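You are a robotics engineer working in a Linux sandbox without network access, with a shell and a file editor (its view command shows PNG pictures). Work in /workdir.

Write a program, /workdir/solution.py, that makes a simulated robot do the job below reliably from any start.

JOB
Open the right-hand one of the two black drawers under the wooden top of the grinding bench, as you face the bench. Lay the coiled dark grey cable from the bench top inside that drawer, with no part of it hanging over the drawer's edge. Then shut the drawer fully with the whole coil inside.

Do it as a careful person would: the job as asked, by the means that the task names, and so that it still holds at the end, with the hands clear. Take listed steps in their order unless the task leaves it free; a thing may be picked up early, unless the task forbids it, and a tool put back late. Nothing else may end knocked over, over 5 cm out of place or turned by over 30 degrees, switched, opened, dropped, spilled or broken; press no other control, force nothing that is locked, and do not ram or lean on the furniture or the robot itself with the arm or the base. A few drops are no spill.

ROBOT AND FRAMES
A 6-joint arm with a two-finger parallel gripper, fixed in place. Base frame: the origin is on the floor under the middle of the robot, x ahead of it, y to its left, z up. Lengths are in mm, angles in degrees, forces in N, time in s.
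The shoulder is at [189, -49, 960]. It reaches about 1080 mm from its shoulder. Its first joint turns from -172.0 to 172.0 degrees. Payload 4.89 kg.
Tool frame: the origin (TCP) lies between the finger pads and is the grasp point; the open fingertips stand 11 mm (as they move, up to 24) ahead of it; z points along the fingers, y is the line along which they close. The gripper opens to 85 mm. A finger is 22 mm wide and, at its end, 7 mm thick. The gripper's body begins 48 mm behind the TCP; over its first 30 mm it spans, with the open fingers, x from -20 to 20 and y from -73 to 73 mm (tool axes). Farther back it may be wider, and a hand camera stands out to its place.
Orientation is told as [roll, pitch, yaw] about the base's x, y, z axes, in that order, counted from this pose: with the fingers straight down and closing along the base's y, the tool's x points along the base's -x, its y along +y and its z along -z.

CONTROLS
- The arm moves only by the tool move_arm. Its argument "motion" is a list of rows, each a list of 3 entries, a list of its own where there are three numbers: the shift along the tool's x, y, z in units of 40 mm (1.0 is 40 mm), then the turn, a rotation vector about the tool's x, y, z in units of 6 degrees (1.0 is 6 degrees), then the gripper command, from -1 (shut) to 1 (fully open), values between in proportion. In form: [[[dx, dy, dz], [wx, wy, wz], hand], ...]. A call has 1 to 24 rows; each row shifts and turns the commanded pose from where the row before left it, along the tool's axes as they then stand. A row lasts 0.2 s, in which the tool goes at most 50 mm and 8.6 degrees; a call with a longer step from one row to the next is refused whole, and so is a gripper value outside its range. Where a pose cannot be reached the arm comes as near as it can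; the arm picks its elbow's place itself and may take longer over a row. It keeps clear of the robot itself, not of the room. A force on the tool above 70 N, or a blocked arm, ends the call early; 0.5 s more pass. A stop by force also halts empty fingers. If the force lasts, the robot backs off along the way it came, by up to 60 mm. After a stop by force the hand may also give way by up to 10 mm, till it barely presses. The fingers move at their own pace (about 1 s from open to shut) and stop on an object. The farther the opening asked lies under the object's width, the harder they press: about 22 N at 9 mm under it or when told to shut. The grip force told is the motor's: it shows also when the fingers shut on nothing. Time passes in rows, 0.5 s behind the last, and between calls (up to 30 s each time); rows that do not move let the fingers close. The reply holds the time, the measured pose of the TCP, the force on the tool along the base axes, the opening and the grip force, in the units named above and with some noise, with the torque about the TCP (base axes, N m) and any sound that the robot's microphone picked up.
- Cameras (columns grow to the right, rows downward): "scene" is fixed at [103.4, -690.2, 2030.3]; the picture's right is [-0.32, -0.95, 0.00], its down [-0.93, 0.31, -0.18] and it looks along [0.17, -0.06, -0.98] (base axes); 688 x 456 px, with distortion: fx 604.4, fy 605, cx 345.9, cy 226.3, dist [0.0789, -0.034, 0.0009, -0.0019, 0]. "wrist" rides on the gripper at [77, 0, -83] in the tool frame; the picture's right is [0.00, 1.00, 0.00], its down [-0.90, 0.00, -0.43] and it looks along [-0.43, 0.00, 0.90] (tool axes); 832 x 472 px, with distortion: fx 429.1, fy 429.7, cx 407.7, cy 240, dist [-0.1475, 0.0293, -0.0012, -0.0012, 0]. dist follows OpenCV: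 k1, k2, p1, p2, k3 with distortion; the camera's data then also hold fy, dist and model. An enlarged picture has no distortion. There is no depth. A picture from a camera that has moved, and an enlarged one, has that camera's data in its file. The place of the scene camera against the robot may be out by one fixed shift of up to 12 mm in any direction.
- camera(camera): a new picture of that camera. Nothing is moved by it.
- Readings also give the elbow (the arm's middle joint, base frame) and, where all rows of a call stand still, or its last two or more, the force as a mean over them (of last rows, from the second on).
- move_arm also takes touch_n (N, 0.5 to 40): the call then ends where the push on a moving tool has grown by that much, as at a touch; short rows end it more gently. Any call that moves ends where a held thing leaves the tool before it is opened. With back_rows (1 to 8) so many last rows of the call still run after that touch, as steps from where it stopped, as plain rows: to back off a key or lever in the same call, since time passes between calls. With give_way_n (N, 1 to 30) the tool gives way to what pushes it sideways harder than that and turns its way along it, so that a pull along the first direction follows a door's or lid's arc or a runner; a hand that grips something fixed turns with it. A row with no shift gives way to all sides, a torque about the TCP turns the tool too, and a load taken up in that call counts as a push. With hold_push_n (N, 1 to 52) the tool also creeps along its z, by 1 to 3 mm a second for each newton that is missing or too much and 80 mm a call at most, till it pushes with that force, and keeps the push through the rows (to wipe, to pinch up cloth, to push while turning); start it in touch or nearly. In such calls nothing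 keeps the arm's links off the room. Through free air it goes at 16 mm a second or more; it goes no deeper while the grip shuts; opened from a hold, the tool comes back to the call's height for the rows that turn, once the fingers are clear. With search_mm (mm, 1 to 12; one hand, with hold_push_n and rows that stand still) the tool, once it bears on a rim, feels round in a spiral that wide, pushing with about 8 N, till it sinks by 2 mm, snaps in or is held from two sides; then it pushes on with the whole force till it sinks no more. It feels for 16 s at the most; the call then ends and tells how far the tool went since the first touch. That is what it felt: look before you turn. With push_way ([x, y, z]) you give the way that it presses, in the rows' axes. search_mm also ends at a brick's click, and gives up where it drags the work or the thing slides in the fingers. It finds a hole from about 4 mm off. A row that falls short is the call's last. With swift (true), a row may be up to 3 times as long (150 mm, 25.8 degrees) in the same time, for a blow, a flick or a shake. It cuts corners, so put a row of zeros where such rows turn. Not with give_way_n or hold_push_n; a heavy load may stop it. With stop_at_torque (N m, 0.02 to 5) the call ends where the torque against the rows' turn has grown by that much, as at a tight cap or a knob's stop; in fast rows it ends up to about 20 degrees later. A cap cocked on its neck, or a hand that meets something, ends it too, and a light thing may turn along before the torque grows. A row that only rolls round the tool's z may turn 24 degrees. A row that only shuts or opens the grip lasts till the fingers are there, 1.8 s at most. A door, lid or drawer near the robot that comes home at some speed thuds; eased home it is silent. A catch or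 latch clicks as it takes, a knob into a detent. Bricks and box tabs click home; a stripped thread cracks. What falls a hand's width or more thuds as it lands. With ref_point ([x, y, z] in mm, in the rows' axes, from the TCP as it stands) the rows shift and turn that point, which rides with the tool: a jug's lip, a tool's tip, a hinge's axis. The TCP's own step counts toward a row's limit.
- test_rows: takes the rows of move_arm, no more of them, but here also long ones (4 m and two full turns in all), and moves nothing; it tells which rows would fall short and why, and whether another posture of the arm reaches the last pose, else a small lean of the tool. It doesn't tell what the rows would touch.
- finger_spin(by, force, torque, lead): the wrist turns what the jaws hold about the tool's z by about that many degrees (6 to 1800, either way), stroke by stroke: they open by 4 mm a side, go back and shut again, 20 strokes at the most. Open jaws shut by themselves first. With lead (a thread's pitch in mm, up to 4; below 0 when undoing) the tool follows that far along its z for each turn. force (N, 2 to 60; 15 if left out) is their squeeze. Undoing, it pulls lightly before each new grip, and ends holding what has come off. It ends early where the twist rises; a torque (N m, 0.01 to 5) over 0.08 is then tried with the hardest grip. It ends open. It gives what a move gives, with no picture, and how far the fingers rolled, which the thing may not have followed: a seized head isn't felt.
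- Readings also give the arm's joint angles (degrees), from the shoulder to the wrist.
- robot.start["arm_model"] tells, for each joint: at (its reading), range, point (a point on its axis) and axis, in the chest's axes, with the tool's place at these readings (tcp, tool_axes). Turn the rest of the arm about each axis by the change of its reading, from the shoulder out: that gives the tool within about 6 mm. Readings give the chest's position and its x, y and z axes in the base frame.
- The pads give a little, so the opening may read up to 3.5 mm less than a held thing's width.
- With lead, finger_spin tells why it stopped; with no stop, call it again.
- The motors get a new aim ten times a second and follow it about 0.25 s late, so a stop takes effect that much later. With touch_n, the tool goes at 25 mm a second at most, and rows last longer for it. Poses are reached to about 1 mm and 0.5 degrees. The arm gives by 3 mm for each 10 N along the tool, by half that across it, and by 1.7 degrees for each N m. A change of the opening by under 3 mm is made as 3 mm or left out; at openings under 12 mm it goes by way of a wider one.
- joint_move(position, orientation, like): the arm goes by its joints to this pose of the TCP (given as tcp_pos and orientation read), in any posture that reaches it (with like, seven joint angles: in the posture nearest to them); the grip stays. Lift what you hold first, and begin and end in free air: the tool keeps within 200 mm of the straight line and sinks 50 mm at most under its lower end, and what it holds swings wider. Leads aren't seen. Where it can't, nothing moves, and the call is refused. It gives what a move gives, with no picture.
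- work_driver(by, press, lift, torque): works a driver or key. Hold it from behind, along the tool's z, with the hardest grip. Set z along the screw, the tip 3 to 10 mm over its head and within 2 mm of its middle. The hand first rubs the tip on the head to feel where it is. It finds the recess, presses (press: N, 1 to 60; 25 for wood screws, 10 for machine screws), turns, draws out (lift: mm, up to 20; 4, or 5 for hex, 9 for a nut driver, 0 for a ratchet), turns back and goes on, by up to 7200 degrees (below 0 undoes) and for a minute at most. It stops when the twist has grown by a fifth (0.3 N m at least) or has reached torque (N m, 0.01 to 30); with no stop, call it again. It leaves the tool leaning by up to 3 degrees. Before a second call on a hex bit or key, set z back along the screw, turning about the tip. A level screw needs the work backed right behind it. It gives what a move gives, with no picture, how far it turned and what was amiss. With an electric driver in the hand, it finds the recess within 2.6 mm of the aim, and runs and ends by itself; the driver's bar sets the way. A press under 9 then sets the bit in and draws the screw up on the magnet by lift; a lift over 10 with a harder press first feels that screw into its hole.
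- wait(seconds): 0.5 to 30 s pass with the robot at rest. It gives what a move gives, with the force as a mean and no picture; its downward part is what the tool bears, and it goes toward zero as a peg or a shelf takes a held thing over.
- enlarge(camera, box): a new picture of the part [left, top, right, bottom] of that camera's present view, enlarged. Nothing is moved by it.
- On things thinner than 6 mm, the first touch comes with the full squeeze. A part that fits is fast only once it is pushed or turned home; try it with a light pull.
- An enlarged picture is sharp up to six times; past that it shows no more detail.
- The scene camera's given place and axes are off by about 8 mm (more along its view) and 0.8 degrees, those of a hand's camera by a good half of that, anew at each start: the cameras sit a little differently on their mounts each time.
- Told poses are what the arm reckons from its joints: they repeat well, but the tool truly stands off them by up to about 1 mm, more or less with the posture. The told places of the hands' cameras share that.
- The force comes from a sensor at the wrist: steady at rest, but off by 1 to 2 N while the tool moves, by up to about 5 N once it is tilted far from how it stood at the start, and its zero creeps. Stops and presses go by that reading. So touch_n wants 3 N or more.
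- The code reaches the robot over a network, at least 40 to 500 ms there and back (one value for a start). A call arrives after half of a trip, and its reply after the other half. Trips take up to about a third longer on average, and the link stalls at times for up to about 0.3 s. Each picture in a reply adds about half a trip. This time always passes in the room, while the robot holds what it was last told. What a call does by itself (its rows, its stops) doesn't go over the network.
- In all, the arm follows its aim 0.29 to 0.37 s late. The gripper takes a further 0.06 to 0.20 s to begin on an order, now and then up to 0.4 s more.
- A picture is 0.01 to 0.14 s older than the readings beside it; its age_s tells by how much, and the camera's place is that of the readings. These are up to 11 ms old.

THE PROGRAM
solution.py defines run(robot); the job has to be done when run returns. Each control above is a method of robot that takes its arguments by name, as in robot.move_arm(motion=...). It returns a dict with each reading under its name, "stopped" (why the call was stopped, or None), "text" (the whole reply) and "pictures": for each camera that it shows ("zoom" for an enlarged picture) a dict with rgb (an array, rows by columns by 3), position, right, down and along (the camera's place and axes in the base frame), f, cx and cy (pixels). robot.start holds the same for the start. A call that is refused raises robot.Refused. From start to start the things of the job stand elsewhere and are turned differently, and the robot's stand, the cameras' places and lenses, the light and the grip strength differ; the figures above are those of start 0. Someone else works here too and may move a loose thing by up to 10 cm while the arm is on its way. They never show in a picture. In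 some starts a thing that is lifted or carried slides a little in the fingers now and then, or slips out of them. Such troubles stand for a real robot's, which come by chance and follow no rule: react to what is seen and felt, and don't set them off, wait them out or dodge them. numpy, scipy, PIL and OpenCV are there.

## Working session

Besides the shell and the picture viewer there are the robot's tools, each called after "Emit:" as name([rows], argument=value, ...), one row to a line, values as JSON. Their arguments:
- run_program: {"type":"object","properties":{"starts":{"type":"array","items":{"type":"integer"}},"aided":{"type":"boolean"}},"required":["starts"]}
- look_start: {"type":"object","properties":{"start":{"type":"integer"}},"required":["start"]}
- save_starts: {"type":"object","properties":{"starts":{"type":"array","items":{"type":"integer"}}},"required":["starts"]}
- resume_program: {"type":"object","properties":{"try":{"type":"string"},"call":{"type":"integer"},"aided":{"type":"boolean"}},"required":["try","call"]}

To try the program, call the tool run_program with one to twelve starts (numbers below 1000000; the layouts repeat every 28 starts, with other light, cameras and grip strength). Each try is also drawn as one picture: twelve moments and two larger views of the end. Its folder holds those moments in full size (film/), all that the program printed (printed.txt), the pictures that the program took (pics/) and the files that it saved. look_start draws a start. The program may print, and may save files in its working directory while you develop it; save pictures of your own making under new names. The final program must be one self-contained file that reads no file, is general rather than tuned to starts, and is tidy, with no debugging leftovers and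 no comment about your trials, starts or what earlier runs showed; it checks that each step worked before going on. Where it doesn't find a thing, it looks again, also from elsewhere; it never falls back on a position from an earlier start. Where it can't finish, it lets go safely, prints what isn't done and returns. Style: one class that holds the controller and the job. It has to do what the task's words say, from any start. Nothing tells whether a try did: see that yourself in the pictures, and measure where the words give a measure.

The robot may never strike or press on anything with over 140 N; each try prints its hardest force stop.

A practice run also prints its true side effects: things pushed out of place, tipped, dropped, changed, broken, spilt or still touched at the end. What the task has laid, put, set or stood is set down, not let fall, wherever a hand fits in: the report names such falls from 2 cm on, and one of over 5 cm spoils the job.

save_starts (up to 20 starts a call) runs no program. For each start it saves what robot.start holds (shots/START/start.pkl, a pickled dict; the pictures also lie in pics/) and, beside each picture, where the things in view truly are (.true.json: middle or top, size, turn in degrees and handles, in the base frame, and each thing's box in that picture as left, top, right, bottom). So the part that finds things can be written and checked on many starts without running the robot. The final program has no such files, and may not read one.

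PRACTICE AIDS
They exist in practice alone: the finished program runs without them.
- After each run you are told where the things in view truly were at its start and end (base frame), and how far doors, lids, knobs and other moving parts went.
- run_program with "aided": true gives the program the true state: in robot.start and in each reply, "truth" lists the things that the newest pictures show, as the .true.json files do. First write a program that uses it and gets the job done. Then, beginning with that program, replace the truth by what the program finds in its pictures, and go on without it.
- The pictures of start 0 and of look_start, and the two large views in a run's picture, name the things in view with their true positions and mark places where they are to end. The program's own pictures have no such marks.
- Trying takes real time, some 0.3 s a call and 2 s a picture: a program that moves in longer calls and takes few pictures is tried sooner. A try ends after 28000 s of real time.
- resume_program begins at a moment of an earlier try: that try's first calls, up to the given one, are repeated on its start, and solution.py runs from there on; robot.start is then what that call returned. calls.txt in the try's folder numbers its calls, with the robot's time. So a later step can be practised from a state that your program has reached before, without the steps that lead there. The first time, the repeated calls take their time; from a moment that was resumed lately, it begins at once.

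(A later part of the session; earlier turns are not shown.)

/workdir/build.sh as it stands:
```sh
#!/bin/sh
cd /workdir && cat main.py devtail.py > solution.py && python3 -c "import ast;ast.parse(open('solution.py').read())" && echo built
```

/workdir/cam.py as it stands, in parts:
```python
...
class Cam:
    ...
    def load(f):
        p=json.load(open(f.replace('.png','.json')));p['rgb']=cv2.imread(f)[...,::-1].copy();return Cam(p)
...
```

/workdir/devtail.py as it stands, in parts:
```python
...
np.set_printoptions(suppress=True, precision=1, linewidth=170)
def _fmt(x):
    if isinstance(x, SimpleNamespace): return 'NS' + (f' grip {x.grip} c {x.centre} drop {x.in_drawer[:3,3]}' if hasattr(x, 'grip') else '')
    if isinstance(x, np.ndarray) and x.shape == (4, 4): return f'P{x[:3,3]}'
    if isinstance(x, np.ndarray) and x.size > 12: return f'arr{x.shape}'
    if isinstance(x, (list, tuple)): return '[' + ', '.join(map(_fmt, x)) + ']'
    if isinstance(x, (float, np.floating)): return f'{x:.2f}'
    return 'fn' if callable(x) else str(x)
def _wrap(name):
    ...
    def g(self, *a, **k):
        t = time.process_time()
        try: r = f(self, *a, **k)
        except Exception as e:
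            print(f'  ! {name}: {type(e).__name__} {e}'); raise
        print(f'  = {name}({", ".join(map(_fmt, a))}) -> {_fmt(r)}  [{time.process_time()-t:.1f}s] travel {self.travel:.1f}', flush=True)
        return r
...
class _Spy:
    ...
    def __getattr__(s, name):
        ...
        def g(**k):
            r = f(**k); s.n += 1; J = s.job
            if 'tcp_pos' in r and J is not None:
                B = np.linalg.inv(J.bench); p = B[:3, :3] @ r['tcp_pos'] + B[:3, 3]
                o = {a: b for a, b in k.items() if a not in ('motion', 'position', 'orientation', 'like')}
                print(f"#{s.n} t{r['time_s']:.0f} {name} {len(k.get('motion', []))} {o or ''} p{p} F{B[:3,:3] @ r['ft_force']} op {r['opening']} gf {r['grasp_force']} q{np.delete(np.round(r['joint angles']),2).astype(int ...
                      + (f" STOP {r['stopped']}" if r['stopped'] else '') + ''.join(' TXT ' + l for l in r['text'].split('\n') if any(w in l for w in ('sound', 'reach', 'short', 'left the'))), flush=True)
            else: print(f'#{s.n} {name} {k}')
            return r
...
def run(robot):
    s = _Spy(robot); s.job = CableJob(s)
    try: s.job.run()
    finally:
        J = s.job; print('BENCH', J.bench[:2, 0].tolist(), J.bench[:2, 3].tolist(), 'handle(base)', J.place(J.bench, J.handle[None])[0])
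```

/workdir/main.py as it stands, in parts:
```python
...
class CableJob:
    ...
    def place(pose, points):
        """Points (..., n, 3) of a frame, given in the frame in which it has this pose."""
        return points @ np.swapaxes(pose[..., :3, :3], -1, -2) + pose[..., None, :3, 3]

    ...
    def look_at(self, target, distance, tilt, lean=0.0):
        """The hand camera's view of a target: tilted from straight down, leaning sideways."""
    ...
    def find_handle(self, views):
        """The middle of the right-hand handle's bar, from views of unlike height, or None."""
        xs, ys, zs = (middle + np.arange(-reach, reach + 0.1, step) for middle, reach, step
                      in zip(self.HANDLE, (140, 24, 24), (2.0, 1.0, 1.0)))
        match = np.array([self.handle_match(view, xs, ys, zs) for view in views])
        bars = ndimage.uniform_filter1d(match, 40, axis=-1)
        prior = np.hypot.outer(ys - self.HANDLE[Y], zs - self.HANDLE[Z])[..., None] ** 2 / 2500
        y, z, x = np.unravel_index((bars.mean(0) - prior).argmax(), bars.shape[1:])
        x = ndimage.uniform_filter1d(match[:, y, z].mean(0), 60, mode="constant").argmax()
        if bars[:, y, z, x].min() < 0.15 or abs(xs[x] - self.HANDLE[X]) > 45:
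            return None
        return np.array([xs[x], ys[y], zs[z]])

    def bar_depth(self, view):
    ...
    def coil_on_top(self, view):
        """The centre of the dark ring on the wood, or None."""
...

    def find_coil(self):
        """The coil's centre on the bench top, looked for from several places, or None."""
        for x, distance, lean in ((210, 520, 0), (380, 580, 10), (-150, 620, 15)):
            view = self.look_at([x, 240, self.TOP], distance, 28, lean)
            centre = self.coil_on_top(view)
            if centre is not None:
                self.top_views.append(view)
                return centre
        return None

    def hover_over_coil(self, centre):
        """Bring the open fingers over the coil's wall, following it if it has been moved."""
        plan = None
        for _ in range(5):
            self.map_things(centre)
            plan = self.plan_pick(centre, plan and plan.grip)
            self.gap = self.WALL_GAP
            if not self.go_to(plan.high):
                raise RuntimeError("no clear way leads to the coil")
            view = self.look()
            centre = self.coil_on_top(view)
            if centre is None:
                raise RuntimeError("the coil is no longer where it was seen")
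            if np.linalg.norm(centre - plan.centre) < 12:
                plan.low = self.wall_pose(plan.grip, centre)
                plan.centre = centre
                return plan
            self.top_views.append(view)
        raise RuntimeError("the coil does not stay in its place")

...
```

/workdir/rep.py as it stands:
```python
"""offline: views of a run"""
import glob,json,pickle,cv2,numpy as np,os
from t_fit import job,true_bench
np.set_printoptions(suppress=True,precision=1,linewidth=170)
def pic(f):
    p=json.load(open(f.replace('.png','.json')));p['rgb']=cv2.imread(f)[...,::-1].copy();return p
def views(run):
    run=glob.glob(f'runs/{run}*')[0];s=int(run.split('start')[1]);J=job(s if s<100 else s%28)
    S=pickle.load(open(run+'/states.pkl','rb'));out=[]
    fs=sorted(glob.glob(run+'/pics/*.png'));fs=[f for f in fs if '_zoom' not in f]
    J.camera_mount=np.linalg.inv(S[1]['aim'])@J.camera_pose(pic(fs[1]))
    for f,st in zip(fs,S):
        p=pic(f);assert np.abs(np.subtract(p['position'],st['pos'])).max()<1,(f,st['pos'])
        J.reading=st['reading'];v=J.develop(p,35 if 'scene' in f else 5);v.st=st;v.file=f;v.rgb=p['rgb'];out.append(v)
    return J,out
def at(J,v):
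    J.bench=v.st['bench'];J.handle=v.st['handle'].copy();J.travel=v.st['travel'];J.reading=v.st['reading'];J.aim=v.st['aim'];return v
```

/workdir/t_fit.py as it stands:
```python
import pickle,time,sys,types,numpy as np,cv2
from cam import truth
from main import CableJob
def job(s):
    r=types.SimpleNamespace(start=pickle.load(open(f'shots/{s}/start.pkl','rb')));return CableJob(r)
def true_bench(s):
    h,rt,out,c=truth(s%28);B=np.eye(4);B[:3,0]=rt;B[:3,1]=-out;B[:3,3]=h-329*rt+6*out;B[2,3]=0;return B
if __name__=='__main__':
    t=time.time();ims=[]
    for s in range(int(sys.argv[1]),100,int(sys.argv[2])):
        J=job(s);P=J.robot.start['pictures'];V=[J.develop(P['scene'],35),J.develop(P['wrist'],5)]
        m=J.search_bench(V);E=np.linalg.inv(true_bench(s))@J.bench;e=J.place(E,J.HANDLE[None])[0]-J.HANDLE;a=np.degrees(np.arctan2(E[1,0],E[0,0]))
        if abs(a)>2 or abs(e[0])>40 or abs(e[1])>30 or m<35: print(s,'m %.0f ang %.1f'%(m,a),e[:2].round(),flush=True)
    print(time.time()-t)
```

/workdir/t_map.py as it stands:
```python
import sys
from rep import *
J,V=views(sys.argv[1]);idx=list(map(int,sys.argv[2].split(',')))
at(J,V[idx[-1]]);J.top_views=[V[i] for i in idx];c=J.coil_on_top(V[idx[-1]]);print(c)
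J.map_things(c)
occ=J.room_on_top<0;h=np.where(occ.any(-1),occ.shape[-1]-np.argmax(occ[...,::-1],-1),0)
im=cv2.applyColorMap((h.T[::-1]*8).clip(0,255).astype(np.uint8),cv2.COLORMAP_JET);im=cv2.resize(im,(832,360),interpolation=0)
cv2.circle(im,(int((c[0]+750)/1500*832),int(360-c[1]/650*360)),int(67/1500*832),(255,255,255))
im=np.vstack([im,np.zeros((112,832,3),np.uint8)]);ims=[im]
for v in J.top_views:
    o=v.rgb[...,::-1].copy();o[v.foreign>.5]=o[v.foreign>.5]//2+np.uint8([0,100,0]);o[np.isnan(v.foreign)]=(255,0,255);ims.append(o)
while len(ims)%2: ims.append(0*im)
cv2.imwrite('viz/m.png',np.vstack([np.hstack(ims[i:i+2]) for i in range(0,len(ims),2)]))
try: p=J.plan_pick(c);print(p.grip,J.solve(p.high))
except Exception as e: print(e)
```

View /workdir/viz/m.png

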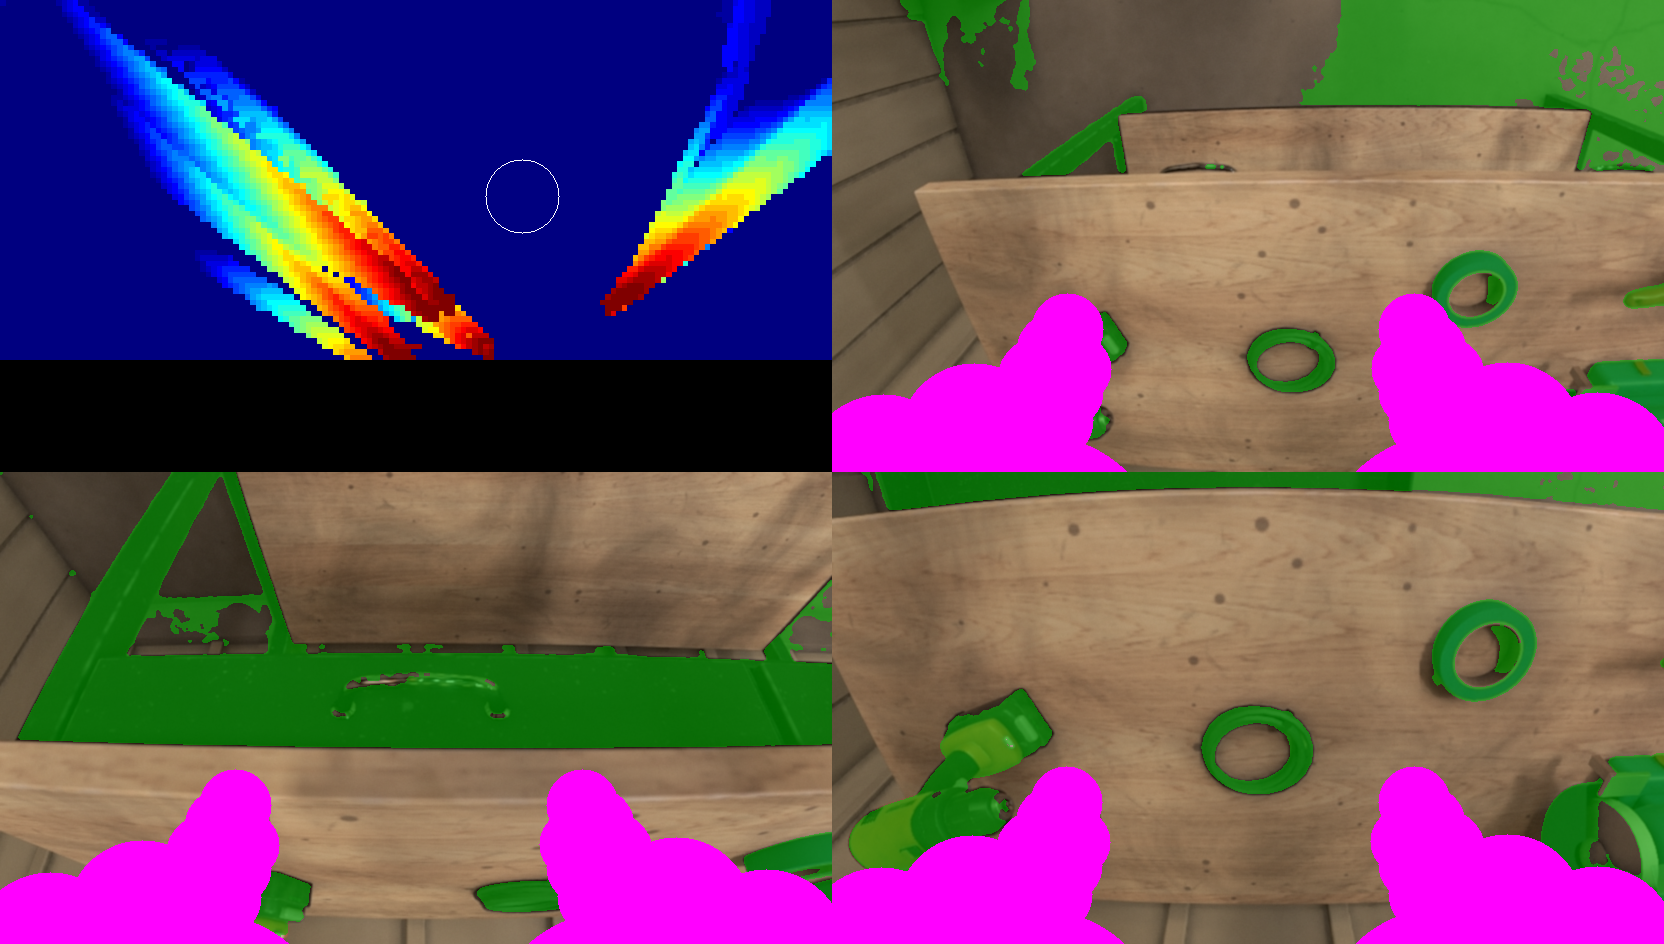

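```bash
cd /workdir && python3 - <<'E'
s=open('main.py').read()
a=s.index('    def find_coil(self):');b=s.index('    def hover_over_coil(self, centre):')
s=s[:a]+'''    def find_coil(self):
        """The coil's centre on the bench top, looked for from several places, or None."""
        stand = self.place(np.linalg.inv(self.bench), self.shoulder[None])[0]
        self.top_views = self.top_views[:2]
        for x, lean in ((200, 27), (260, -27), (230, 0), (-200, 0), (480, 0)):
            lean += np.degrees(np.arctan2(stand[X] - x, 1600))
            self.top_views.append(self.look_at([x, 340, self.TOP], 580, 32, lean))
            centre = self.coil_on_top(self.top_views[-1])
            if centre is not None and len(self.top_views) > 3:
                return centre
        return None

'''+s[b:]
s=s.replace('''        x = ndimage.uniform_filter1d(match[:, y, z].mean(0), 60, mode="constant").argmax()
        if bars[:, y, z, x].min() < 0.15 or abs(xs[x] - self.HANDLE[X]) > 45:
            return None
        return np.array([xs[x], ys[y], zs[z]])
''','''        shows = np.clip(match[:, y, z].max(0) - 0.15, 0, 0.2) * (np.abs(xs - xs[x]) < 95)
        if bars[:, y, z, x].min() < 0.15 or not 80 < 2 * np.count_nonzero(shows) < 175:
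            return None
        return np.array([np.average(xs, weights=shows), ys[y], zs[z]])
''')
open('main.py','w').write(s)
E
./build.sh; python3 -c "
from rep import *
J,V=views('014');at(J,V[4]);T=true_bench(3)
for vs in ([V[3]],[V[4]],V[3:5]):
    h=J.find_handle(vs);print(J.place(np.linalg.inv(T)@J.bench,h[None])[0])
"
```

```text
built
[324.9   3.2 799. ]
[324.   -1.8 799. ]
[324.8   4.2 798. ]
```

Emit:
run_program(starts=[3])

```text
start 3: the program ran to its end; ended at 146 s after 66 calls; force stops 0; side effects: none; picture: runs/015_start3/film.png
truly, at the start (base frame, mm): right grinding bench drawer middle [888.0, -329.0, 778.0], slid to 0.0 (shut 0.0, open 415.0); coiled grey lead middle [992.0, -191.0, 911.0], turned 143.0 degrees
truly, at the end (base frame, mm): right grinding bench drawer middle [888.0, -329.0, 778.0], slid to 0.0 (shut 0.0, open 415.0); cordless drill middle [952.0, -504.0, 1011.0], turned 110.0 degrees
truly, parts that move: right grinding bench drawer slides from 0 (shut) to 415 (open) mm: 0 at the start, 0 to 286.4 on the way, 0 at the end
 q[-90  36 148 185  28   2]
#51 t110 move_arm 1  p[ 330.1 -288.8  803.6] F[-0.7  0.9  7.5] op 11.2 gf 36.0 q[-90  36 148 185  28   3]
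  = take_bar([62.  0.  1.]) -> None  [0.2s] travel 290.0
#52 t114 move_arm 9 {'touch_n': 25} p[ 329.4 -206.1  803.5] F[-1.1 -5.6  1.5] op 11.2 gf 35.7 q[-76  44 139 209  31  30]
#53 t118 move_arm 9 {'touch_n': 25} p[ 328.9 -121.2  803.7] F[ 1.1 -4.7  1.6] op 11.2 gf 35.9 q[-64  48 128 216  38  48]
  = slide_drawer([62.  0.  1.], 120.83) -> None  [0.0s] travel 120.8
#54 t120 move_arm 1  p[ 328.9 -121.2  803.7] F[-0.9 -0.3  1.9] op 29.6 gf 0.1 q[-64  48 128 216  38  48]
#55 t123 move_arm 12 {'touch_n': 25} p[ 327.9 -120.6  800.8] F[-0.9  0.1  2. ] op 29.6 gf 0.1 q[-67  63 120 244  26  64]
#56 t125 move_arm 1  p[ 328.  -120.8  800.7] F[-2.6 -3.6 -3.7] op 11.2 gf 35.8 q[-67  63 120 244  26  64]
  = change_grip([62.  0.  1.], [78.  0.  1.]) -> None  [0.0s] travel 120.8
#57 t128 move_arm 7 {'touch_n': 25} p[327.6 -61.  800.3] F[-0.7 -5.2  1.7] op 11.2 gf 35.5 q[-60  64 112 243  32  71]
#58 t130 move_arm 4 {'touch_n': 25} p[327.2 -24.4 800.6] F[ 2.  -4.9  1.3] op 11.2 gf 36.0 q[-56  64 107 240  36  74]
#59 t134 move_arm 22 {'touch_n': 22} p[327.3  -1.7 800.6] F[ 0.4 -2.2  1.5] op 11.2 gf 35.9 q[-54  65 104 239  38  75] STOP stopped in row 17: the force on the tool changed by as much as was asked; the commanded pose now lies on the row's line, as far along as the tool got
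  = slide_drawer([78.  0.  1.], 0.00) -> None  [0.0s] travel 0.0
#60 t136 move_arm 1  p[327.1  -1.8 799.6] F[-0.8 -0.3  1.5] op 35.5 gf 0.0 q[-54  65 104 239  38  74]
#61 t138 move_arm 4  p[326.9 -48.5 809.4] F[-0.9 -0.1  1.7] op 35.5 gf 0.0 q[-59  62 111 242  34  72]
  = leave_bar() -> None  [0.0s] travel 0.0
#62 t140 move_arm 1  p[326.8 -48.6 809.5] F[-0.7 -0.2  1.8] op 84.8 gf 0.1 q[-59  62 111 242  34  71]
#63 t143 move_arm 9  p[ 426.6 -136.2  781.1] F[-0.9  0.4  1.5] op 84.8 gf 0.0 q[-68  47 120 200  46   6]
#64 t144 move_arm 1  p[ 427.2 -140.   788.1] F[-1.2  0.5  1. ] op 84.8 gf 0.1 q[-68  44 120 195  47  -1]
#65 t146 move_arm 9  p[ 338.5 -140.6  957.2] F[-0.1 -0.   0.4] op 84.8 gf 0.2 q[-58  11 119 149  63 -52]
#66 camera {'camera': 'wrist'}
  = bar_depth(NS) -> 5.00  [0.0s] travel 0.0
  = shut_gap() -> 1.00  [0.3s] travel 0.0
  = shut_drawer() -> None  [0.9s] travel 1.0
The coil lies in the right-hand drawer, and the drawer is shut.
BENCH [-0.005934084629719439, -0.9999823931648033] [700.437827984929, 4.296448924660972] handle(base) [ 704.5 -323.   799.1]
```

```bash
cd /workdir && sed -n '36,92p' runs/015_start3/printed.txt | cut -c1-200; timeout 100 python3 t_map.py 015 2,3,6,7
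```

```text
#19 t48 move_arm 4  p[ 331.4 -331.5  826. ] F[-1.   0.2  1.2] op 35.5 gf 0.0 q[-97  23 150 161  29 -15]
  = leave_bar() -> None  [0.0s] travel 290.0
#20 t50 move_arm 1  p[ 331.5 -331.4  826. ] F[-1.3  0.3  1.1] op 85.2 gf 0.0 q[-97  23 150 161  29 -14]
#21 t52 move_arm 5  p[ 485.8 -345.3  850.1] F[-1.1 -0.2  0.6] op 85.2 gf 0.0 q[-92  23 126 150  43 -19]
#22 t54 move_arm 6  p[ 514.5 -247.1  955.1] F[-0.7 -0.2  0. ] op 85.2 gf 0.0 q[-72  20  97 120  69 -30]
#23 t56 move_arm 8  p[ 330.7 -165.9 1131.4] F[ 0.1 -0.6 -0.2] op 85.2 gf 0.0 q[-44  15  73  79  99 -43]
#24 camera {'camera': 'wrist'}
  = look_at([330.71, -124.00, 800], 440, 13) -> NS  [0.3s] travel 290.0
  = drawer_travel(NS) -> 282.00  [0.0s] travel 290.0
  = open_drawer() -> None  [0.6s] travel 290.0
#25 t59 move_arm 9  p[ 203.3   87.8 1299.7] F[-0.8  0.2  0. ] op 85.2 gf 0.1 q[-25  36  22  73  93 -48]
#26 camera {'camera': 'wrist'}
  = look_at([200, 340, 900.00], 580, 32, 20.16) -> NS  [0.1s] travel 290.0
  = ring_search(NS, arr(472, 832), [-750.00, -20], [750.00, 650.00], 911.00, fn) -> [[192. 292. 911.], 1.00]  [0.0s] travel 290.0
  = coil_on_top(NS) -> [189.9 293.9 911. ]  [0.0s] travel 290.0
#27 t62 move_arm 9  p[  59.1  114.4 1263.9] F[-0.5  0.4  0.2] op 85.2 gf 0.1 q[-11  34  33  81 102  23]
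#28 camera {'camera': 'wrist'}
  = look_at([260, 340, 900.00], 580, 32, -35.95) -> NS  [0.1s] travel 290.0
  = ring_search(NS, arr(472, 832), [-750.00, -20], [750.00, 650.00], 911.00, fn) -> [[192. 295. 911.], 1.00]  [0.0s] travel 290.0
  = coil_on_top(NS) -> [189.8 298.  911. ]  [0.0s] travel 290.0
  = map_things([189.8 298.  911. ]) -> None  [0.1s] travel 290.0
  = plan_pick([189.8 298.  911. ], None) -> NS grip [132.  -1.  24.] c [189.8 298.  911. ] drop [184.7 -93.7 776.4]  [0.2s] travel 290.0
#29 t66 move_arm 16  p[163.2 244.7 998.5] F[-0.6 -1.1  0.1] op 52.4 gf 0.1 q[-25  53  38 102  68 116]
#30 camera {'camera': 'wrist'}
  = ring_search(NS, arr(472, 832), [-750.00, -20], [750.00, 650.00], 911.00, fn) -> [[189. 298. 911.], 0.79]  [0.0s] travel 290.0
  = coil_on_top(NS) -> [195.  296.5 911. ]  [0.0s] travel 290.0
  = hover_over_coil([189.8 298.  911. ]) -> NS grip [132.  -1.  24.] c [195.  296.5 911. ] drop [184.7 -93.7 776.4]  [0.4s] travel 290.0
#31 t67 move_arm 2  p[162.2 249.4 960.4] F[ 0.1 -0.8  1. ] op 52.4 gf 0.1 q[-24  55  41 106  68 116]
#32 t71 move_arm 13 {'touch_n': 5} p[157.3 255.7 923. ] F[ 0.4 -0.7  1.6] op 52.4 gf 0.1 q[-24  57  43 110  68 116] STOP stopped in row 13: the force on the tool changed by as much as was asked; the c
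#33 t72 move_arm 1  p[158.  254.9 928.5] F[-0.3 -0.8 -0.1] op 52.4 gf 0.0 q[-24  56  43 110  68 116]
#34 t73 move_arm 1  p[158.6 254.7 929.5] F[ 1.9 -2.4  2.6] op 21.9 gf 35.5 q[-24  56  43 110  68 116]
#35 camera {'camera': 'wrist'}
  = ring_search(NS, arr(472, 832), [-750.00, -20], [750.00, 650.00], 911.00, fn) -> [[186. 307. 911.], 0.64]  [0.0s] travel 290.0
  = coil_on_top(NS) -> [191.8 303.9 911. ]  [0.0s] travel 290.0
  = grip_coil(NS grip [132.  -1.  24.] c [195.  296.5 911. ] drop [184.7 -93.7 776.4]) -> None  [0.1s] travel 290.0
#36 t75 move_arm 4  p[162.4 245.3 997.8] F[ 0.3 -0.4 -3.3] op 21.6 gf 35.9 q[-25  54  38 102  68 116]
#37 t77 move_arm 10  p[184.1 -92.4 999.8] F[-1.   1.1 -2.8] op 21.6 gf 35.7 q[-35   4 117 144  82 162]
#38 t79 move_arm 4  p[184.7 -92.1 901.1] F[-0.8  0.2 -2.7] op 21.6 gf 35.3 q[-35  14 124 161  82 162]
#39 t85 move_arm 24 {'touch_n': 10} p[182.9 -92.7 787.7] F[-3.7  1.6  1.8] op 21.6 gf 35.5 q[-35  30 127 180  83 162]
#40 t86 move_arm 3 {'touch_n': 10} p[183.7 -93.1 777. ] F[-2.   0.6 -0.9] op 21.6 gf 35.6 q[-35  31 127 182  83 162] STOP stopped in row 3: the force on the tool changed by as much as was asked; the c
#41 t87 move_arm 1  p[184.1 -93.1 776.8] F[-0.9  0.5  0.9] op 42.0 gf 0.0 q[-35  31 127 181  82 162]
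  = set_coil_down(776.43) -> None  [0.0s] travel 290.0
  = carry_coil(NS grip [132.  -1.  24.] c [195.  296.5 911. ] drop [184.7 -93.7 776.4]) -> None  [0.0s] travel 290.0
#42 t90 move_arm 9  p[184.3 -93.5 999.7] F[-0.9  0.4 -0.1] op 42.0 gf 0.1 q[-35   4 117 144  82 162]
#43 t92 move_arm 1  p[184.3 -93.4 999.7] F[-0.7  0.6  0. ] op 84.8 gf 0.0 q[-35   4 117 144  82 162]
#44 t97 move_arm 24  p[ 314.  -141.7 1100.6] F[-0.3  0.1  0.1] op 84.8 gf 0.1 q[-43  13  80  90  96  -8]
#45 t99 move_arm 5  p[ 330.3 -165.3 1130.6] F[0.1 0.6 0. ] op 84.8 gf 0.2 q[-44  15  73  79  99 -43]
#46 camera {'camera': 'wrist'}
  = look_at([330.71, -124.00, 800], 440, 13) -> NS  [0.1s] travel 290.0
  = drawer_travel(NS) -> 282.00  [0.0s] travel 290.0
  = ring_search(NS, arr(472, 832), [  81.7 -167. ], [579.7 110. ], 759.81, fn) -> [[234.7 -92.  759.8], 0.87]  [0.0s] travel 290.0
  = coil_in_drawer(NS) -> [234.7 -92.  759.8]  [0.0s] travel 290.0
  = stow_coil() -> None  [0.8s] travel 290.0
  = plan_drawer(0.00) -> [[[62.  0.  1.], 120.83], [[78.  0.  1.], 0.00]]  [0.3s] travel 290.0
#47 t102 move_arm 7  p[ 381.4 -217.3  959.2] F[ 0.4 -0.1  0.6] op 36.4 gf 0.0 q[-65  13 105 112  69 -32]
#48 t104 move_arm 9  p[ 342.5 -317.9  852.8] F[-0.8  0.1  1.3] op 36.4 gf 0.1 q[-94  17 147 157  31 -16]
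#49 t105 move_arm 2  p[ 329.7 -331.3  825.3] F[-0.4  0.6  2.3] op 36.4 gf 0.0 q[-98  23 150 160  28 -16]
[189.8 298.  911. ]
[132.  -1.  24.] [-24.7  53.1  39.  102.2  68.1 115.6]
```

View /workdir/runs/015_start3/film.png

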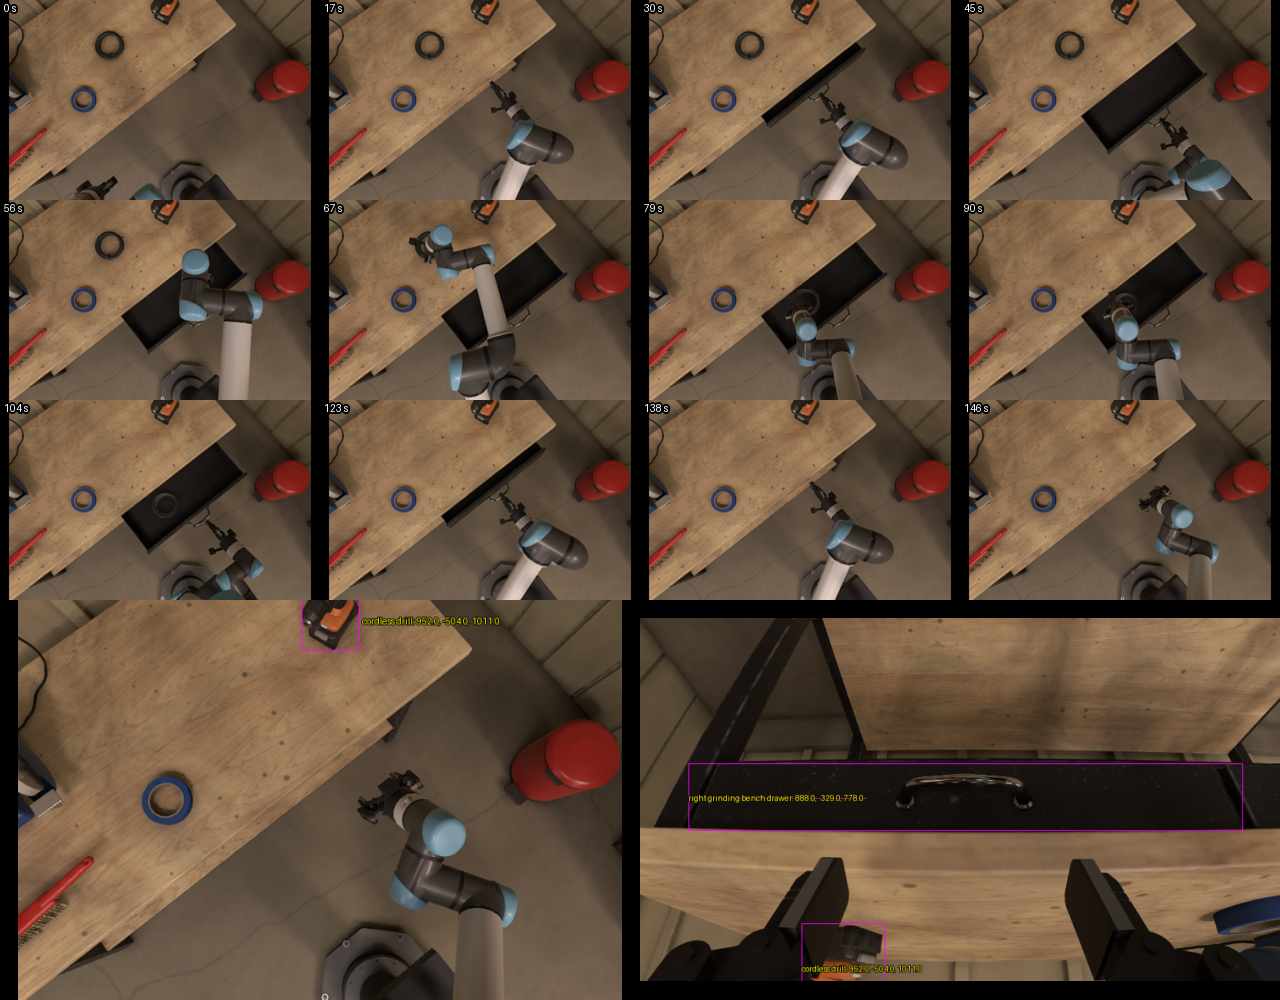

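```bash
cd /workdir && python3 - <<'E'
s=open('devtail.py').read()
s=s.replace("def _fmt(x):","_print = print\n_logf = open('log.txt', 'w')\ndef _log(*a, **k): _print(*a, file=_logf, flush=True)\ndef print(*a, **k): _log('PRINT', *a); _print(*a)\ndef _fmt(x):",1)
s=s.replace("print(f'  !","_log(f'  !").replace("print(f'  =","_log(f'  =").replace('print(f"#','_log(f"#').replace("else: print(f'#","else: _log(f'#").replace("print('BENCH'","_log('BENCH'")
s=s.replace("f\" STOP {r['stopped']}\"","f\" STOP {r['stopped'][:70]}\"")
open('devtail.py','w').write(s)
E
./build.sh
```

```text
built
```

Emit:
run_program(starts=[0,1,2,4,5,6,7,8,12,16,21,25])

```text
start 0: the program ran to its end; ended at 54 s after 21 calls; force stops 0; side effects: none; picture: runs/016_start0/film.png
truly, at the start (base frame, mm): right grinding bench drawer middle [431.0, -967.0, 778.0], slid to 0.0 (shut 0.0, open 415.0); coiled grey lead middle [399.0, -870.0, 911.0], turned -107.0 degrees
truly, at the end (base frame, mm): right grinding bench drawer middle [227.0, -763.0, 778.0], slid to 288.6 (shut 0.0, open 415.0); coiled grey lead middle [399.0, -870.0, 911.0], turned -107.0 degrees; right grinding bench drawer inside top [298.0, -834.0, 747.0], turned -135.0 degrees
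truly, parts that move: right grinding bench drawer slides from 0 (shut) to 415 (open) mm: 0 at the start, 0 to 288.6 on the way, 288.6 at the end
Could not lay the coil in it: the hand camera cannot be brought to a place to look from.
Not done: lay the coil in it, shut the drawer.

start 1: the program ran to its end; ended at 143 s after 60 calls; force stops 0; side effects: none; picture: runs/016_start1/film.png
truly, at the start (base frame, mm): right grinding bench drawer middle [829.0, 488.0, 778.0], slid to 0.0 (shut 0.0, open 415.0); coiled grey lead middle [675.0, 710.0, 911.0], turned 40.0 degrees
truly, at the end (base frame, mm): right grinding bench drawer middle [829.0, 488.0, 778.0], slid to -0.0 (shut 0.0, open 415.0)
truly, parts that move: right grinding bench drawer slides from 0 (shut) to 415 (open) mm: 0 at the start, 0 to 290.2 on the way, -0 at the end
Could not shut the drawer: the drawer still stands 12 mm open.
Not done: shut the drawer.

start 2: the program ran to its end; ended at 169 s after 71 calls; force stops 0; side effects: none; picture: runs/016_start2/film.png
truly, at the start (base frame, mm): right grinding bench drawer middle [578.0, 678.0, 778.0], slid to 0.0 (shut 0.0, open 415.0); coiled grey lead middle [575.0, 812.0, 911.0], turned -170.0 degrees
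truly, at the end (base frame, mm): right grinding bench drawer middle [578.0, 678.0, 778.0], slid to -0.0 (shut 0.0, open 415.0); masking tape middle [379.0, 874.0, 912.0], turned 135.0 degrees; cordless drill middle [746.0, 599.0, 1011.0], turned 155.0 degrees
truly, parts that move: right grinding bench drawer slides from 0 (shut) to 415 (open) mm: 0 at the start, 0 to 289.5 on the way, -0 at the end
The coil lies in the right-hand drawer, and the drawer is shut.

start 4: the program ran to its end; ended at 58 s after 24 calls; force stops 0; side effects: none; picture: runs/016_start4/film.png
truly, at the start (base frame, mm): right grinding bench drawer middle [229.0, 988.0, 778.0], slid to 0.0 (shut 0.0, open 415.0); coiled grey lead middle [57.0, 867.0, 911.0], turned -48.0 degrees
truly, at the end (base frame, mm): right grinding bench drawer middle [229.0, 699.0, 778.0], slid to 289.9 (shut 0.0, open 415.0); coiled grey lead middle [57.0, 867.0, 911.0], turned -48.0 degrees; right grinding bench drawer inside top [229.0, 799.0, 747.0], turned 0.0 degrees
truly, parts that move: right grinding bench drawer slides from 0 (shut) to 415 (open) mm: 0 at the start, 0 to 289.9 on the way, 289.9 at the end
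Could not lay the coil in it: the hand camera cannot be brought to a place to look from.
Not done: lay the coil in it, shut the drawer.

start 5: the program ran to its end; ended at 60 s after 24 calls; force stops 0; side effects: none; picture: runs/016_start5/film.png
truly, at the start (base frame, mm): right grinding bench drawer middle [171.0, -988.0, 778.0], slid to 0.0 (shut 0.0, open 415.0); coiled grey lead middle [220.0, -911.0, 911.0], turned 94.0 degrees
truly, at the end (base frame, mm): right grinding bench drawer middle [171.0, -700.0, 778.0], slid to 288.5 (shut 0.0, open 415.0); coiled grey lead middle [220.0, -911.0, 911.0], turned 94.0 degrees; right grinding bench drawer inside top [171.0, -800.0, 747.0], turned 180.0 degrees
truly, parts that move: right grinding bench drawer slides from 0 (shut) to 415 (open) mm: 0 at the start, 0 to 288.5 on the way, 288.5 at the end
Could not lay the coil in it: the hand camera cannot be brought to a place to look from.
Not done: lay the coil in it, shut the drawer.

start 6: the program ran to its end; ended at 155 s after 69 calls; force stops 0; side effects: none; picture: runs/016_start6/film.png
truly, at the start (base frame, mm): right grinding bench drawer middle [129.0, 888.0, 778.0], slid to 0.0 (shut 0.0, open 415.0); coiled grey lead middle [82.0, 963.0, 911.0], turned 126.0 degrees
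truly, at the end (base frame, mm): right grinding bench drawer middle [129.0, 888.0, 778.0], slid to 0.0 (shut 0.0, open 415.0); masking tape middle [-150.0, 821.0, 912.0], turned 180.0 degrees; cordless drill middle [305.0, 951.0, 1011.0], turned -160.0 degrees
truly, parts that move: right grinding bench drawer slides from 0 (shut) to 415 (open) mm: 0 at the start, 0 to 287.1 on the way, 0 at the end
The coil lies in the right-hand drawer, and the drawer is shut.

start 7: the program ran to its end; ended at 154 s after 67 calls; force stops 0; side effects: none; picture: runs/016_start7/film.png
truly, at the start (base frame, mm): right grinding bench drawer middle [395.0, -932.0, 778.0], slid to 0.0 (shut 0.0, open 415.0); coiled grey lead middle [455.0, -688.0, 911.0], turned -133.0 degrees
truly, at the end (base frame, mm): right grinding bench drawer middle [395.0, -932.0, 778.0], slid to 0.0 (shut 0.0, open 415.0)
truly, parts that move: right grinding bench drawer slides from 0 (shut) to 415 (open) mm: 0 at the start, 0 to 289.3 on the way, 0 at the end
Could not shut the drawer: the drawer still stands 4 mm open.
Not done: shut the drawer.

start 8: the program ran to its end; ended at 149 s after 61 calls; force stops 0; side effects: none; picture: runs/016_start8/film.png
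truly, at the start (base frame, mm): right grinding bench drawer middle [888.0, -229.0, 778.0], slid to 0.0 (shut 0.0, open 415.0); coiled grey lead middle [977.0, -139.0, 911.0], turned -35.0 degrees
truly, at the end (base frame, mm): right grinding bench drawer middle [888.0, -229.0, 778.0], slid to 0.0 (shut 0.0, open 415.0); cordless drill middle [952.0, -404.0, 1011.0], turned 110.0 degrees
truly, parts that move: right grinding bench drawer slides from 0 (shut) to 415 (open) mm: 0 at the start, 0 to 288.2 on the way, 0 at the end
The coil lies in the right-hand drawer, and the drawer is shut.

start 12: the program ran to its end; ended at 141 s after 67 calls; force stops 1, the hardest at 70 N; side effects: none; picture: runs/016_start12/film.png
truly, at the start (base frame, mm): right grinding bench drawer middle [608.0, -578.0, 778.0], slid to 0.0 (shut 0.0, open 415.0); coiled grey lead middle [730.0, -626.0, 911.0], turned -105.0 degrees; cordless drill middle [528.0, -746.0, 1011.0], turned 65.0 degrees
truly, at the end (base frame, mm): right grinding bench drawer middle [608.0, -578.0, 778.0], slid to -0.0 (shut 0.0, open 415.0); masking tape middle [812.0, -388.0, 912.0], turned 45.0 degrees; cordless drill middle [528.0, -746.0, 1011.0], turned 65.0 degrees
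truly, parts that move: right grinding bench drawer slides from 0 (shut) to 415 (open) mm: 0 at the start, 0 to 264.4 on the way, -0 at the end
The coil lies in the right-hand drawer, and the drawer is shut.

start 16: the program ran to its end; ended at 153 s after 65 calls; force stops 0; side effects: none; picture: runs/016_start16/film.png
truly, at the start (base frame, mm): right grinding bench drawer middle [829.0, 788.0, 778.0], slid to 0.0 (shut 0.0, open 415.0); coiled grey lead middle [534.0, 927.0, 911.0], turned 99.0 degrees
truly, at the end (base frame, mm): right grinding bench drawer middle [829.0, 788.0, 778.0], slid to 0.0 (shut 0.0, open 415.0); cordless drill middle [1004.0, 852.0, 1011.0], turned -160.0 degrees
truly, parts that move: right grinding bench drawer slides from 0 (shut) to 415 (open) mm: 0 at the start, 0 to 284.6 on the way, 0 at the end; bench grinder wheels turns from 0 (shut) to 180 (open) degrees: 0 at the start, 0 to 0 on the way, 0 at the end; bench grinder switch turns from -7 (shut) to 7 (open) degrees: -7 at the start, -7 to -7 on the way, -7 at the end; left grinding bench drawer slides from 0 (shut) to 415 (open) mm: 0 at the start, 0 to 0 on the way, 0 at the end
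The coil lies in the right-hand drawer, and the drawer is shut.

start 21: the program ran to its end; ended at 161 s after 67 calls; force stops 0; side effects: none; picture: runs/016_start21/film.png
truly, at the start (base frame, mm): right grinding bench drawer middle [396.0, -861.0, 778.0], slid to 0.0 (shut 0.0, open 415.0); coiled grey lead middle [340.0, -753.0, 911.0], turned 115.0 degrees
truly, at the end (base frame, mm): right grinding bench drawer middle [396.0, -861.0, 778.0], slid to -0.0 (shut 0.0, open 415.0); masking tape middle [510.0, -581.0, 912.0], turned 45.0 degrees
truly, parts that move: right grinding bench drawer slides from 0 (shut) to 415 (open) mm: 0 at the start, 0 to 271.8 on the way, -0 at the end
Could not shut the drawer: the drawer still stands 6 mm open.
Not done: shut the drawer.

start 25: the program ran to its end; ended at 146 s after 65 calls; force stops 0; side effects: none; picture: runs/016_start25/film.png
truly, at the start (base frame, mm): right grinding bench drawer middle [879.0, 638.0, 778.0], slid to 0.0 (shut 0.0, open 415.0); coiled grey lead middle [610.0, 789.0, 911.0], turned -131.0 degrees; hand brush middle [150.0, 570.0, 939.0], turned -175.0 degrees; masking tape middle [495.0, 600.0, 912.0], turned 180.0 degrees; bench grinder switch middle [150.0, 755.0, 928.0], turned to -7.0 degrees (shut -7.0, open 7.0)
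truly, at the end (base frame, mm): right grinding bench drawer middle [879.0, 638.0, 778.0], slid to -0.0 (shut 0.0, open 415.0)
truly, parts that move: right grinding bench drawer slides from 0 (shut) to 415 (open) mm: 0 at the start, 0 to 290.6 on the way, -0 at the end; bench grinder switch turns from -7 (shut) to 7 (open) degrees: -7 at the start, -7 to -7 on the way, -7 at the end; bench grinder wheels turns from 0 (shut) to 180 (open) degrees: 0 at the start, 0 to 0 on the way, 0 at the end; left grinding bench drawer slides from 0 (shut) to 415 (open) mm: 0 at the start, 0 to 0 on the way, 0 at the end
Could not shut the drawer: the drawer still stands 12 mm open.
Not done: shut the drawer.
```

```bash
cd /workdir && grep -n -B12 -A6 "STOP.*\(70\|above\|block\)" runs/016_start12/log.txt | cut -c1-230 | head -60; for s in 1 25 21; do grep -h "bar_depth\|find_handle\|BENCH" runs/016_start$s/log.txt | cut -c1-200; done
```

```text
20-  = plan_drawer(270.00) -> [[[78. 30.  1.], 45.00], [[26. 30.  1.], 270.00]]  [0.2s] travel 0.0
21-#7 t17 move_arm 6  p[369.7 -91.  945.7] F[ 1.6 -0.9 -2.7] op 36.0 gf 0.0 q[-88  41 145 262  42  17]
22-#8 t18 move_arm 4  p[379.  -67.9 931. ] F[ 0.4 -1.6 -2.6] op 36.0 gf 0.2 q[-91  46 137 259  29  43]
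23-#9 t20 move_arm 6  p[356.7 -40.6 810.1] F[ 0.8 -1.6 -3. ] op 36.0 gf 0.1 q[-89  62 126 244  18  63]
24-#10 t23 move_arm 10 {'touch_n': 8} p[332.7   0.5 801.7] F[ 0.6 -1.6 -2.6] op 36.0 gf 0.1 q[-82  64 118 247  24  72]
25-#11 t25 move_arm 1  p[332.7   0.1 799.4] F[ 0.9 -5.2 -7.6] op 11.2 gf 42.5 q[-83  64 118 247  24  73]
26-  = take_bar([78. 30.  1.]) -> None  [0.2s] travel 0.0
27-#12 t28 move_arm 13 {'touch_n': 40} p[332.5 -21.4 799.1] F[ 1.2  3.3 -2.6] op 11.2 gf 41.6 q[-84  65 122 250  22  71]
28-#13 t30 move_arm 3 {'touch_n': 25} p[332.6 -42.6 799.3] F[ 1.9  2.7 -3.4] op 11.2 gf 41.5 q[-87  65 125 251  20  68]
29-  = slide_drawer([78. 30.  1.], 45.00) -> None  [0.0s] travel 45.0
30-#14 t31 move_arm 1  p[332.6 -42.6 799.3] F[ 0.8 -1.6 -3.4] op 29.6 gf 0.0 q[-87  65 125 251  20  68]
31-#15 t34 move_arm 12 {'touch_n': 25} p[332.5 -45.3 806.2] F[ -1.1 -15.9   0.5] op 29.2 gf 0.1 q[-78  28 126 160  51  52]
32:#16 t36 move_arm 1  p[333.8 -44.2 808.1] F[ 1.9 -2.8  1.3] op 11.6 gf 41.9 q[-78  28 127 161  50  54] STOP stopped in row 1: the force on the tool passed its limit at 70 N (the 
33-  = change_grip([78. 30.  1.], [26. 30.  1.]) -> None  [0.0s] travel 45.0
34-#17 t40 move_arm 8 {'touch_n': 25} p[ 333.8 -114.5  808.1] F[-0.7  4.  10.8] op 12.3 gf 42.4 q[-83  21 137 158  50  46]
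35-#18 t43 move_arm 8 {'touch_n': 25} p[ 333.7 -190.6  807.9] F[-4.2  3.6  1.9] op 12.3 gf 42.2 q[-91  13 147 153  51  35]
36-#19 t47 move_arm 8 {'touch_n': 25} p[ 333.3 -265.3  807.7] F[-6.5  3.4  3.1] op 12.3 gf 41.8 q[-103    2  156  142   53   20]
37-  = slide_drawer([26. 30.  1.], 270.00) -> None  [0.0s] travel 270.0
38-#20 t49 move_arm 1  p[ 333.7 -265.4  807.6] F[-0.7 -1.3 -1.5] op 36.4 gf 0.1 q[-103    2  156  142   53   20]
  = find_handle([NS]) -> [329.9   9.  798. ]  [0.1s] travel 0.0
  = find_handle([NS, NS]) -> [330.1  16.  792. ]  [0.3s] travel 0.0
  = bar_depth(NS) -> 7.50  [0.0s] travel 0.0
  = bar_depth(NS) -> -4.50  [0.0s] travel 0.0
BENCH [0.9999996192282494, -0.000872664515235145] [501.32445011426523, 290.16262242749525] handle(base) [829.1 295.9 800.2]
  = find_handle([NS]) -> [340.3  10.  798. ]  [0.1s] travel 0.0
  = find_handle([NS, NS]) -> [339.6  16.  792. ]  [0.3s] travel 0.0
  = bar_depth(NS) -> 8.00  [0.0s] travel 0.0
  = bar_depth(NS) -> -3.50  [0.0s] travel 0.0
BENCH [0.9999356502602301, -0.011344396795372304] [542.6860825457459, 444.2721425410345] handle(base) [869.2 446.6 800.4]
  = find_handle([NS]) -> [340.  10. 800.]  [0.1s] travel 0.0
  = find_handle([NS, NS]) -> [338.2  16.  795. ]  [0.3s] travel 0.0
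  = bar_depth(NS) -> 7.00  [0.0s] travel 0.0
  = bar_depth(NS) -> 1.00  [0.0s] travel 0.0
BENCH [-0.7063659131175496, -0.7078468738262608] [498.33751765563363, -486.22582097894224] handle(base) [ 272.8 -720.7  799. ]
```

```bash
cd /workdir && grep STOP runs/016_start12/log.txt | cut -c1-250; grep -h "TXT" runs/016*/log.txt | sed 's/.*TXT//' | sort | uniq -c
```

```text
#16 t36 move_arm 1  p[333.8 -44.2 808.1] F[ 1.9 -2.8  1.3] op 11.6 gf 41.9 q[-78  28 127 161  50  54] STOP stopped in row 1: the force on the tool passed its limit at 70 N (the 
#34 t72 move_arm 13 {'touch_n': 5} p[288.6 247.6 923.5] F[-0.2  1.5  0.7] op 52.4 gf 0.0 q[ -44   56   47  110  121 -103] STOP stopped in row 13: the force on the tool changed by as much as was ask
#42 t88 move_arm 3 {'touch_n': 10} p[ 293.1 -132.1  776.2] F[-0.3  1.6 -1.9] op 21.6 gf 41.5 q[-45  30 114 128 118 -56] STOP stopped in row 3: the force on the tool changed by as much as was aske
#60 t130 move_arm 22 {'touch_n': 22} p[337.1  -1.9 799.6] F[ 0.6 -3.5 -3.1] op 11.2 gf 41.5 q[-83  64 118 246  23  72] STOP stopped in row 17: the force on the tool changed by as much as was ask
```

```bash
cd /workdir && cat > summ.py <<'E'
import sys,glob,pickle,re,numpy as np
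from t_fit import true_bench
np.set_printoptions(suppress=True,precision=1,linewidth=170)
def err(B,s):
    E=np.linalg.inv(true_bench(s))@B;h=(E@[329,6,798,1])[:2]-[329,6];return f'{np.degrees(np.arctan2(E[1,0],E[0,0])):5.1f}deg {h[0]:4.0f} {h[1]:4.0f}'
for run in sorted(sum((glob.glob(f'runs/{a}*') for a in sys.argv[1:]),[]),key=lambda r:(r[:8],int(r.split('start')[1]))):
    s=int(run.split('start')[1]);S=pickle.load(open(run+'/states.pkl','rb'));L=open(run+'/log.txt').read()
    F=np.array([[float(x) for x in m.split()] for m in re.findall(r' F\[([^\]]*)\]',L)])
    gf=max(map(float,re.findall(r' gf ([\d.]+)',L)))
    hs=re.findall(r'find_handle\(\[NS, NS\]\) -> (\[.*?\])',L)
    print(f'{s:4d} L{s%28:<2d} fit',err(S[min(4,len(S)-1)]['bench'],s),'| end',err(S[-1]['bench'],s),f"z {S[-1]['handle'][2]:.0f} | tri {hs[-1] if hs else None} Fmax {np.linalg.norm(F,axis=1).max():.0f} gf {gf:.0f} limit {L.count('its limit')} exc {L.count('  ! ')}")
E
python3 summ.py 015 016
```

```text
Traceback (most recent call last):
  File "/workdir/summ.py", line 7, in <module>
    s=int(run.split('start')[1]);S=pickle.load(open(run+'/states.pkl','rb'));L=open(run+'/log.txt').read()
                                                                               ~~~~^^^^^^^^^^^^^^^^
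FileNotFoundError: [Errno 2] No such file or directory: 'runs/015_start3/log.txt'
```

```bash
cd /workdir && python3 summ.py 016
```

```text
   0 L0  fit  -0.1deg   -2   -9 | end  -0.1deg   -1   -3 z 799 | tri [329.4  12.  796. ] Fmax 8 gf 22 limit 0 exc 2
   1 L1  fit  -0.0deg    0  -20 | end  -0.0deg    1  -10 z 800 | tri [330.1  16.  792. ] Fmax 19 gf 44 limit 0 exc 1
   2 L2  fit  -0.2deg   -2   -9 | end  -0.2deg    3   -4 z 799 | tri [334.6  11.  797. ] Fmax 7 gf 35 limit 0 exc 0
   4 L4  fit  -0.1deg   12  -19 | end  -0.1deg    2  -12 z 803 | tri [318.3  13.  794. ] Fmax 14 gf 40 limit 0 exc 2
   5 L5  fit  -0.4deg   -2  -14 | end  -0.4deg   -3   -6 z 803 | tri [327.8  14.  795. ] Fmax 15 gf 44 limit 0 exc 2
   6 L6  fit  -0.2deg   -0    8 | end  -0.2deg   -3    3 z 798 | tri [326.1   1.  803. ] Fmax 9 gf 34 limit 0 exc 0
   7 L7  fit   0.6deg    3   -7 | end   0.6deg   -2   -4 z 799 | tri [324.5   9.  797. ] Fmax 9 gf 24 limit 0 exc 1
   8 L8  fit   0.4deg   12    1 | end   0.4deg   -3   -3 z 800 | tri [313.7   2.  800. ] Fmax 8 gf 30 limit 0 exc 0
  12 L12 fit   0.3deg    1   -1 | end   0.3deg   -4    2 z 799 | tri [324.   9. 800.] Fmax 16 gf 42 limit 1 exc 0
  16 L16 fit   0.2deg   11    0 | end   0.2deg    6   -4 z 798 | tri [323.3   2.  800. ] Fmax 9 gf 20 limit 0 exc 0
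  21 L21 fit   0.1deg  -18  -14 | end   0.1deg   -8   -4 z 799 | tri [338.2  16.  795. ] Fmax 11 gf 28 limit 0 exc 1
  25 L25 fit  -0.6deg  -18  -19 | end  -0.6deg   -7   -9 z 800 | tri [339.6  16.  792. ] Fmax 20 gf 28 limit 0 exc 1
```

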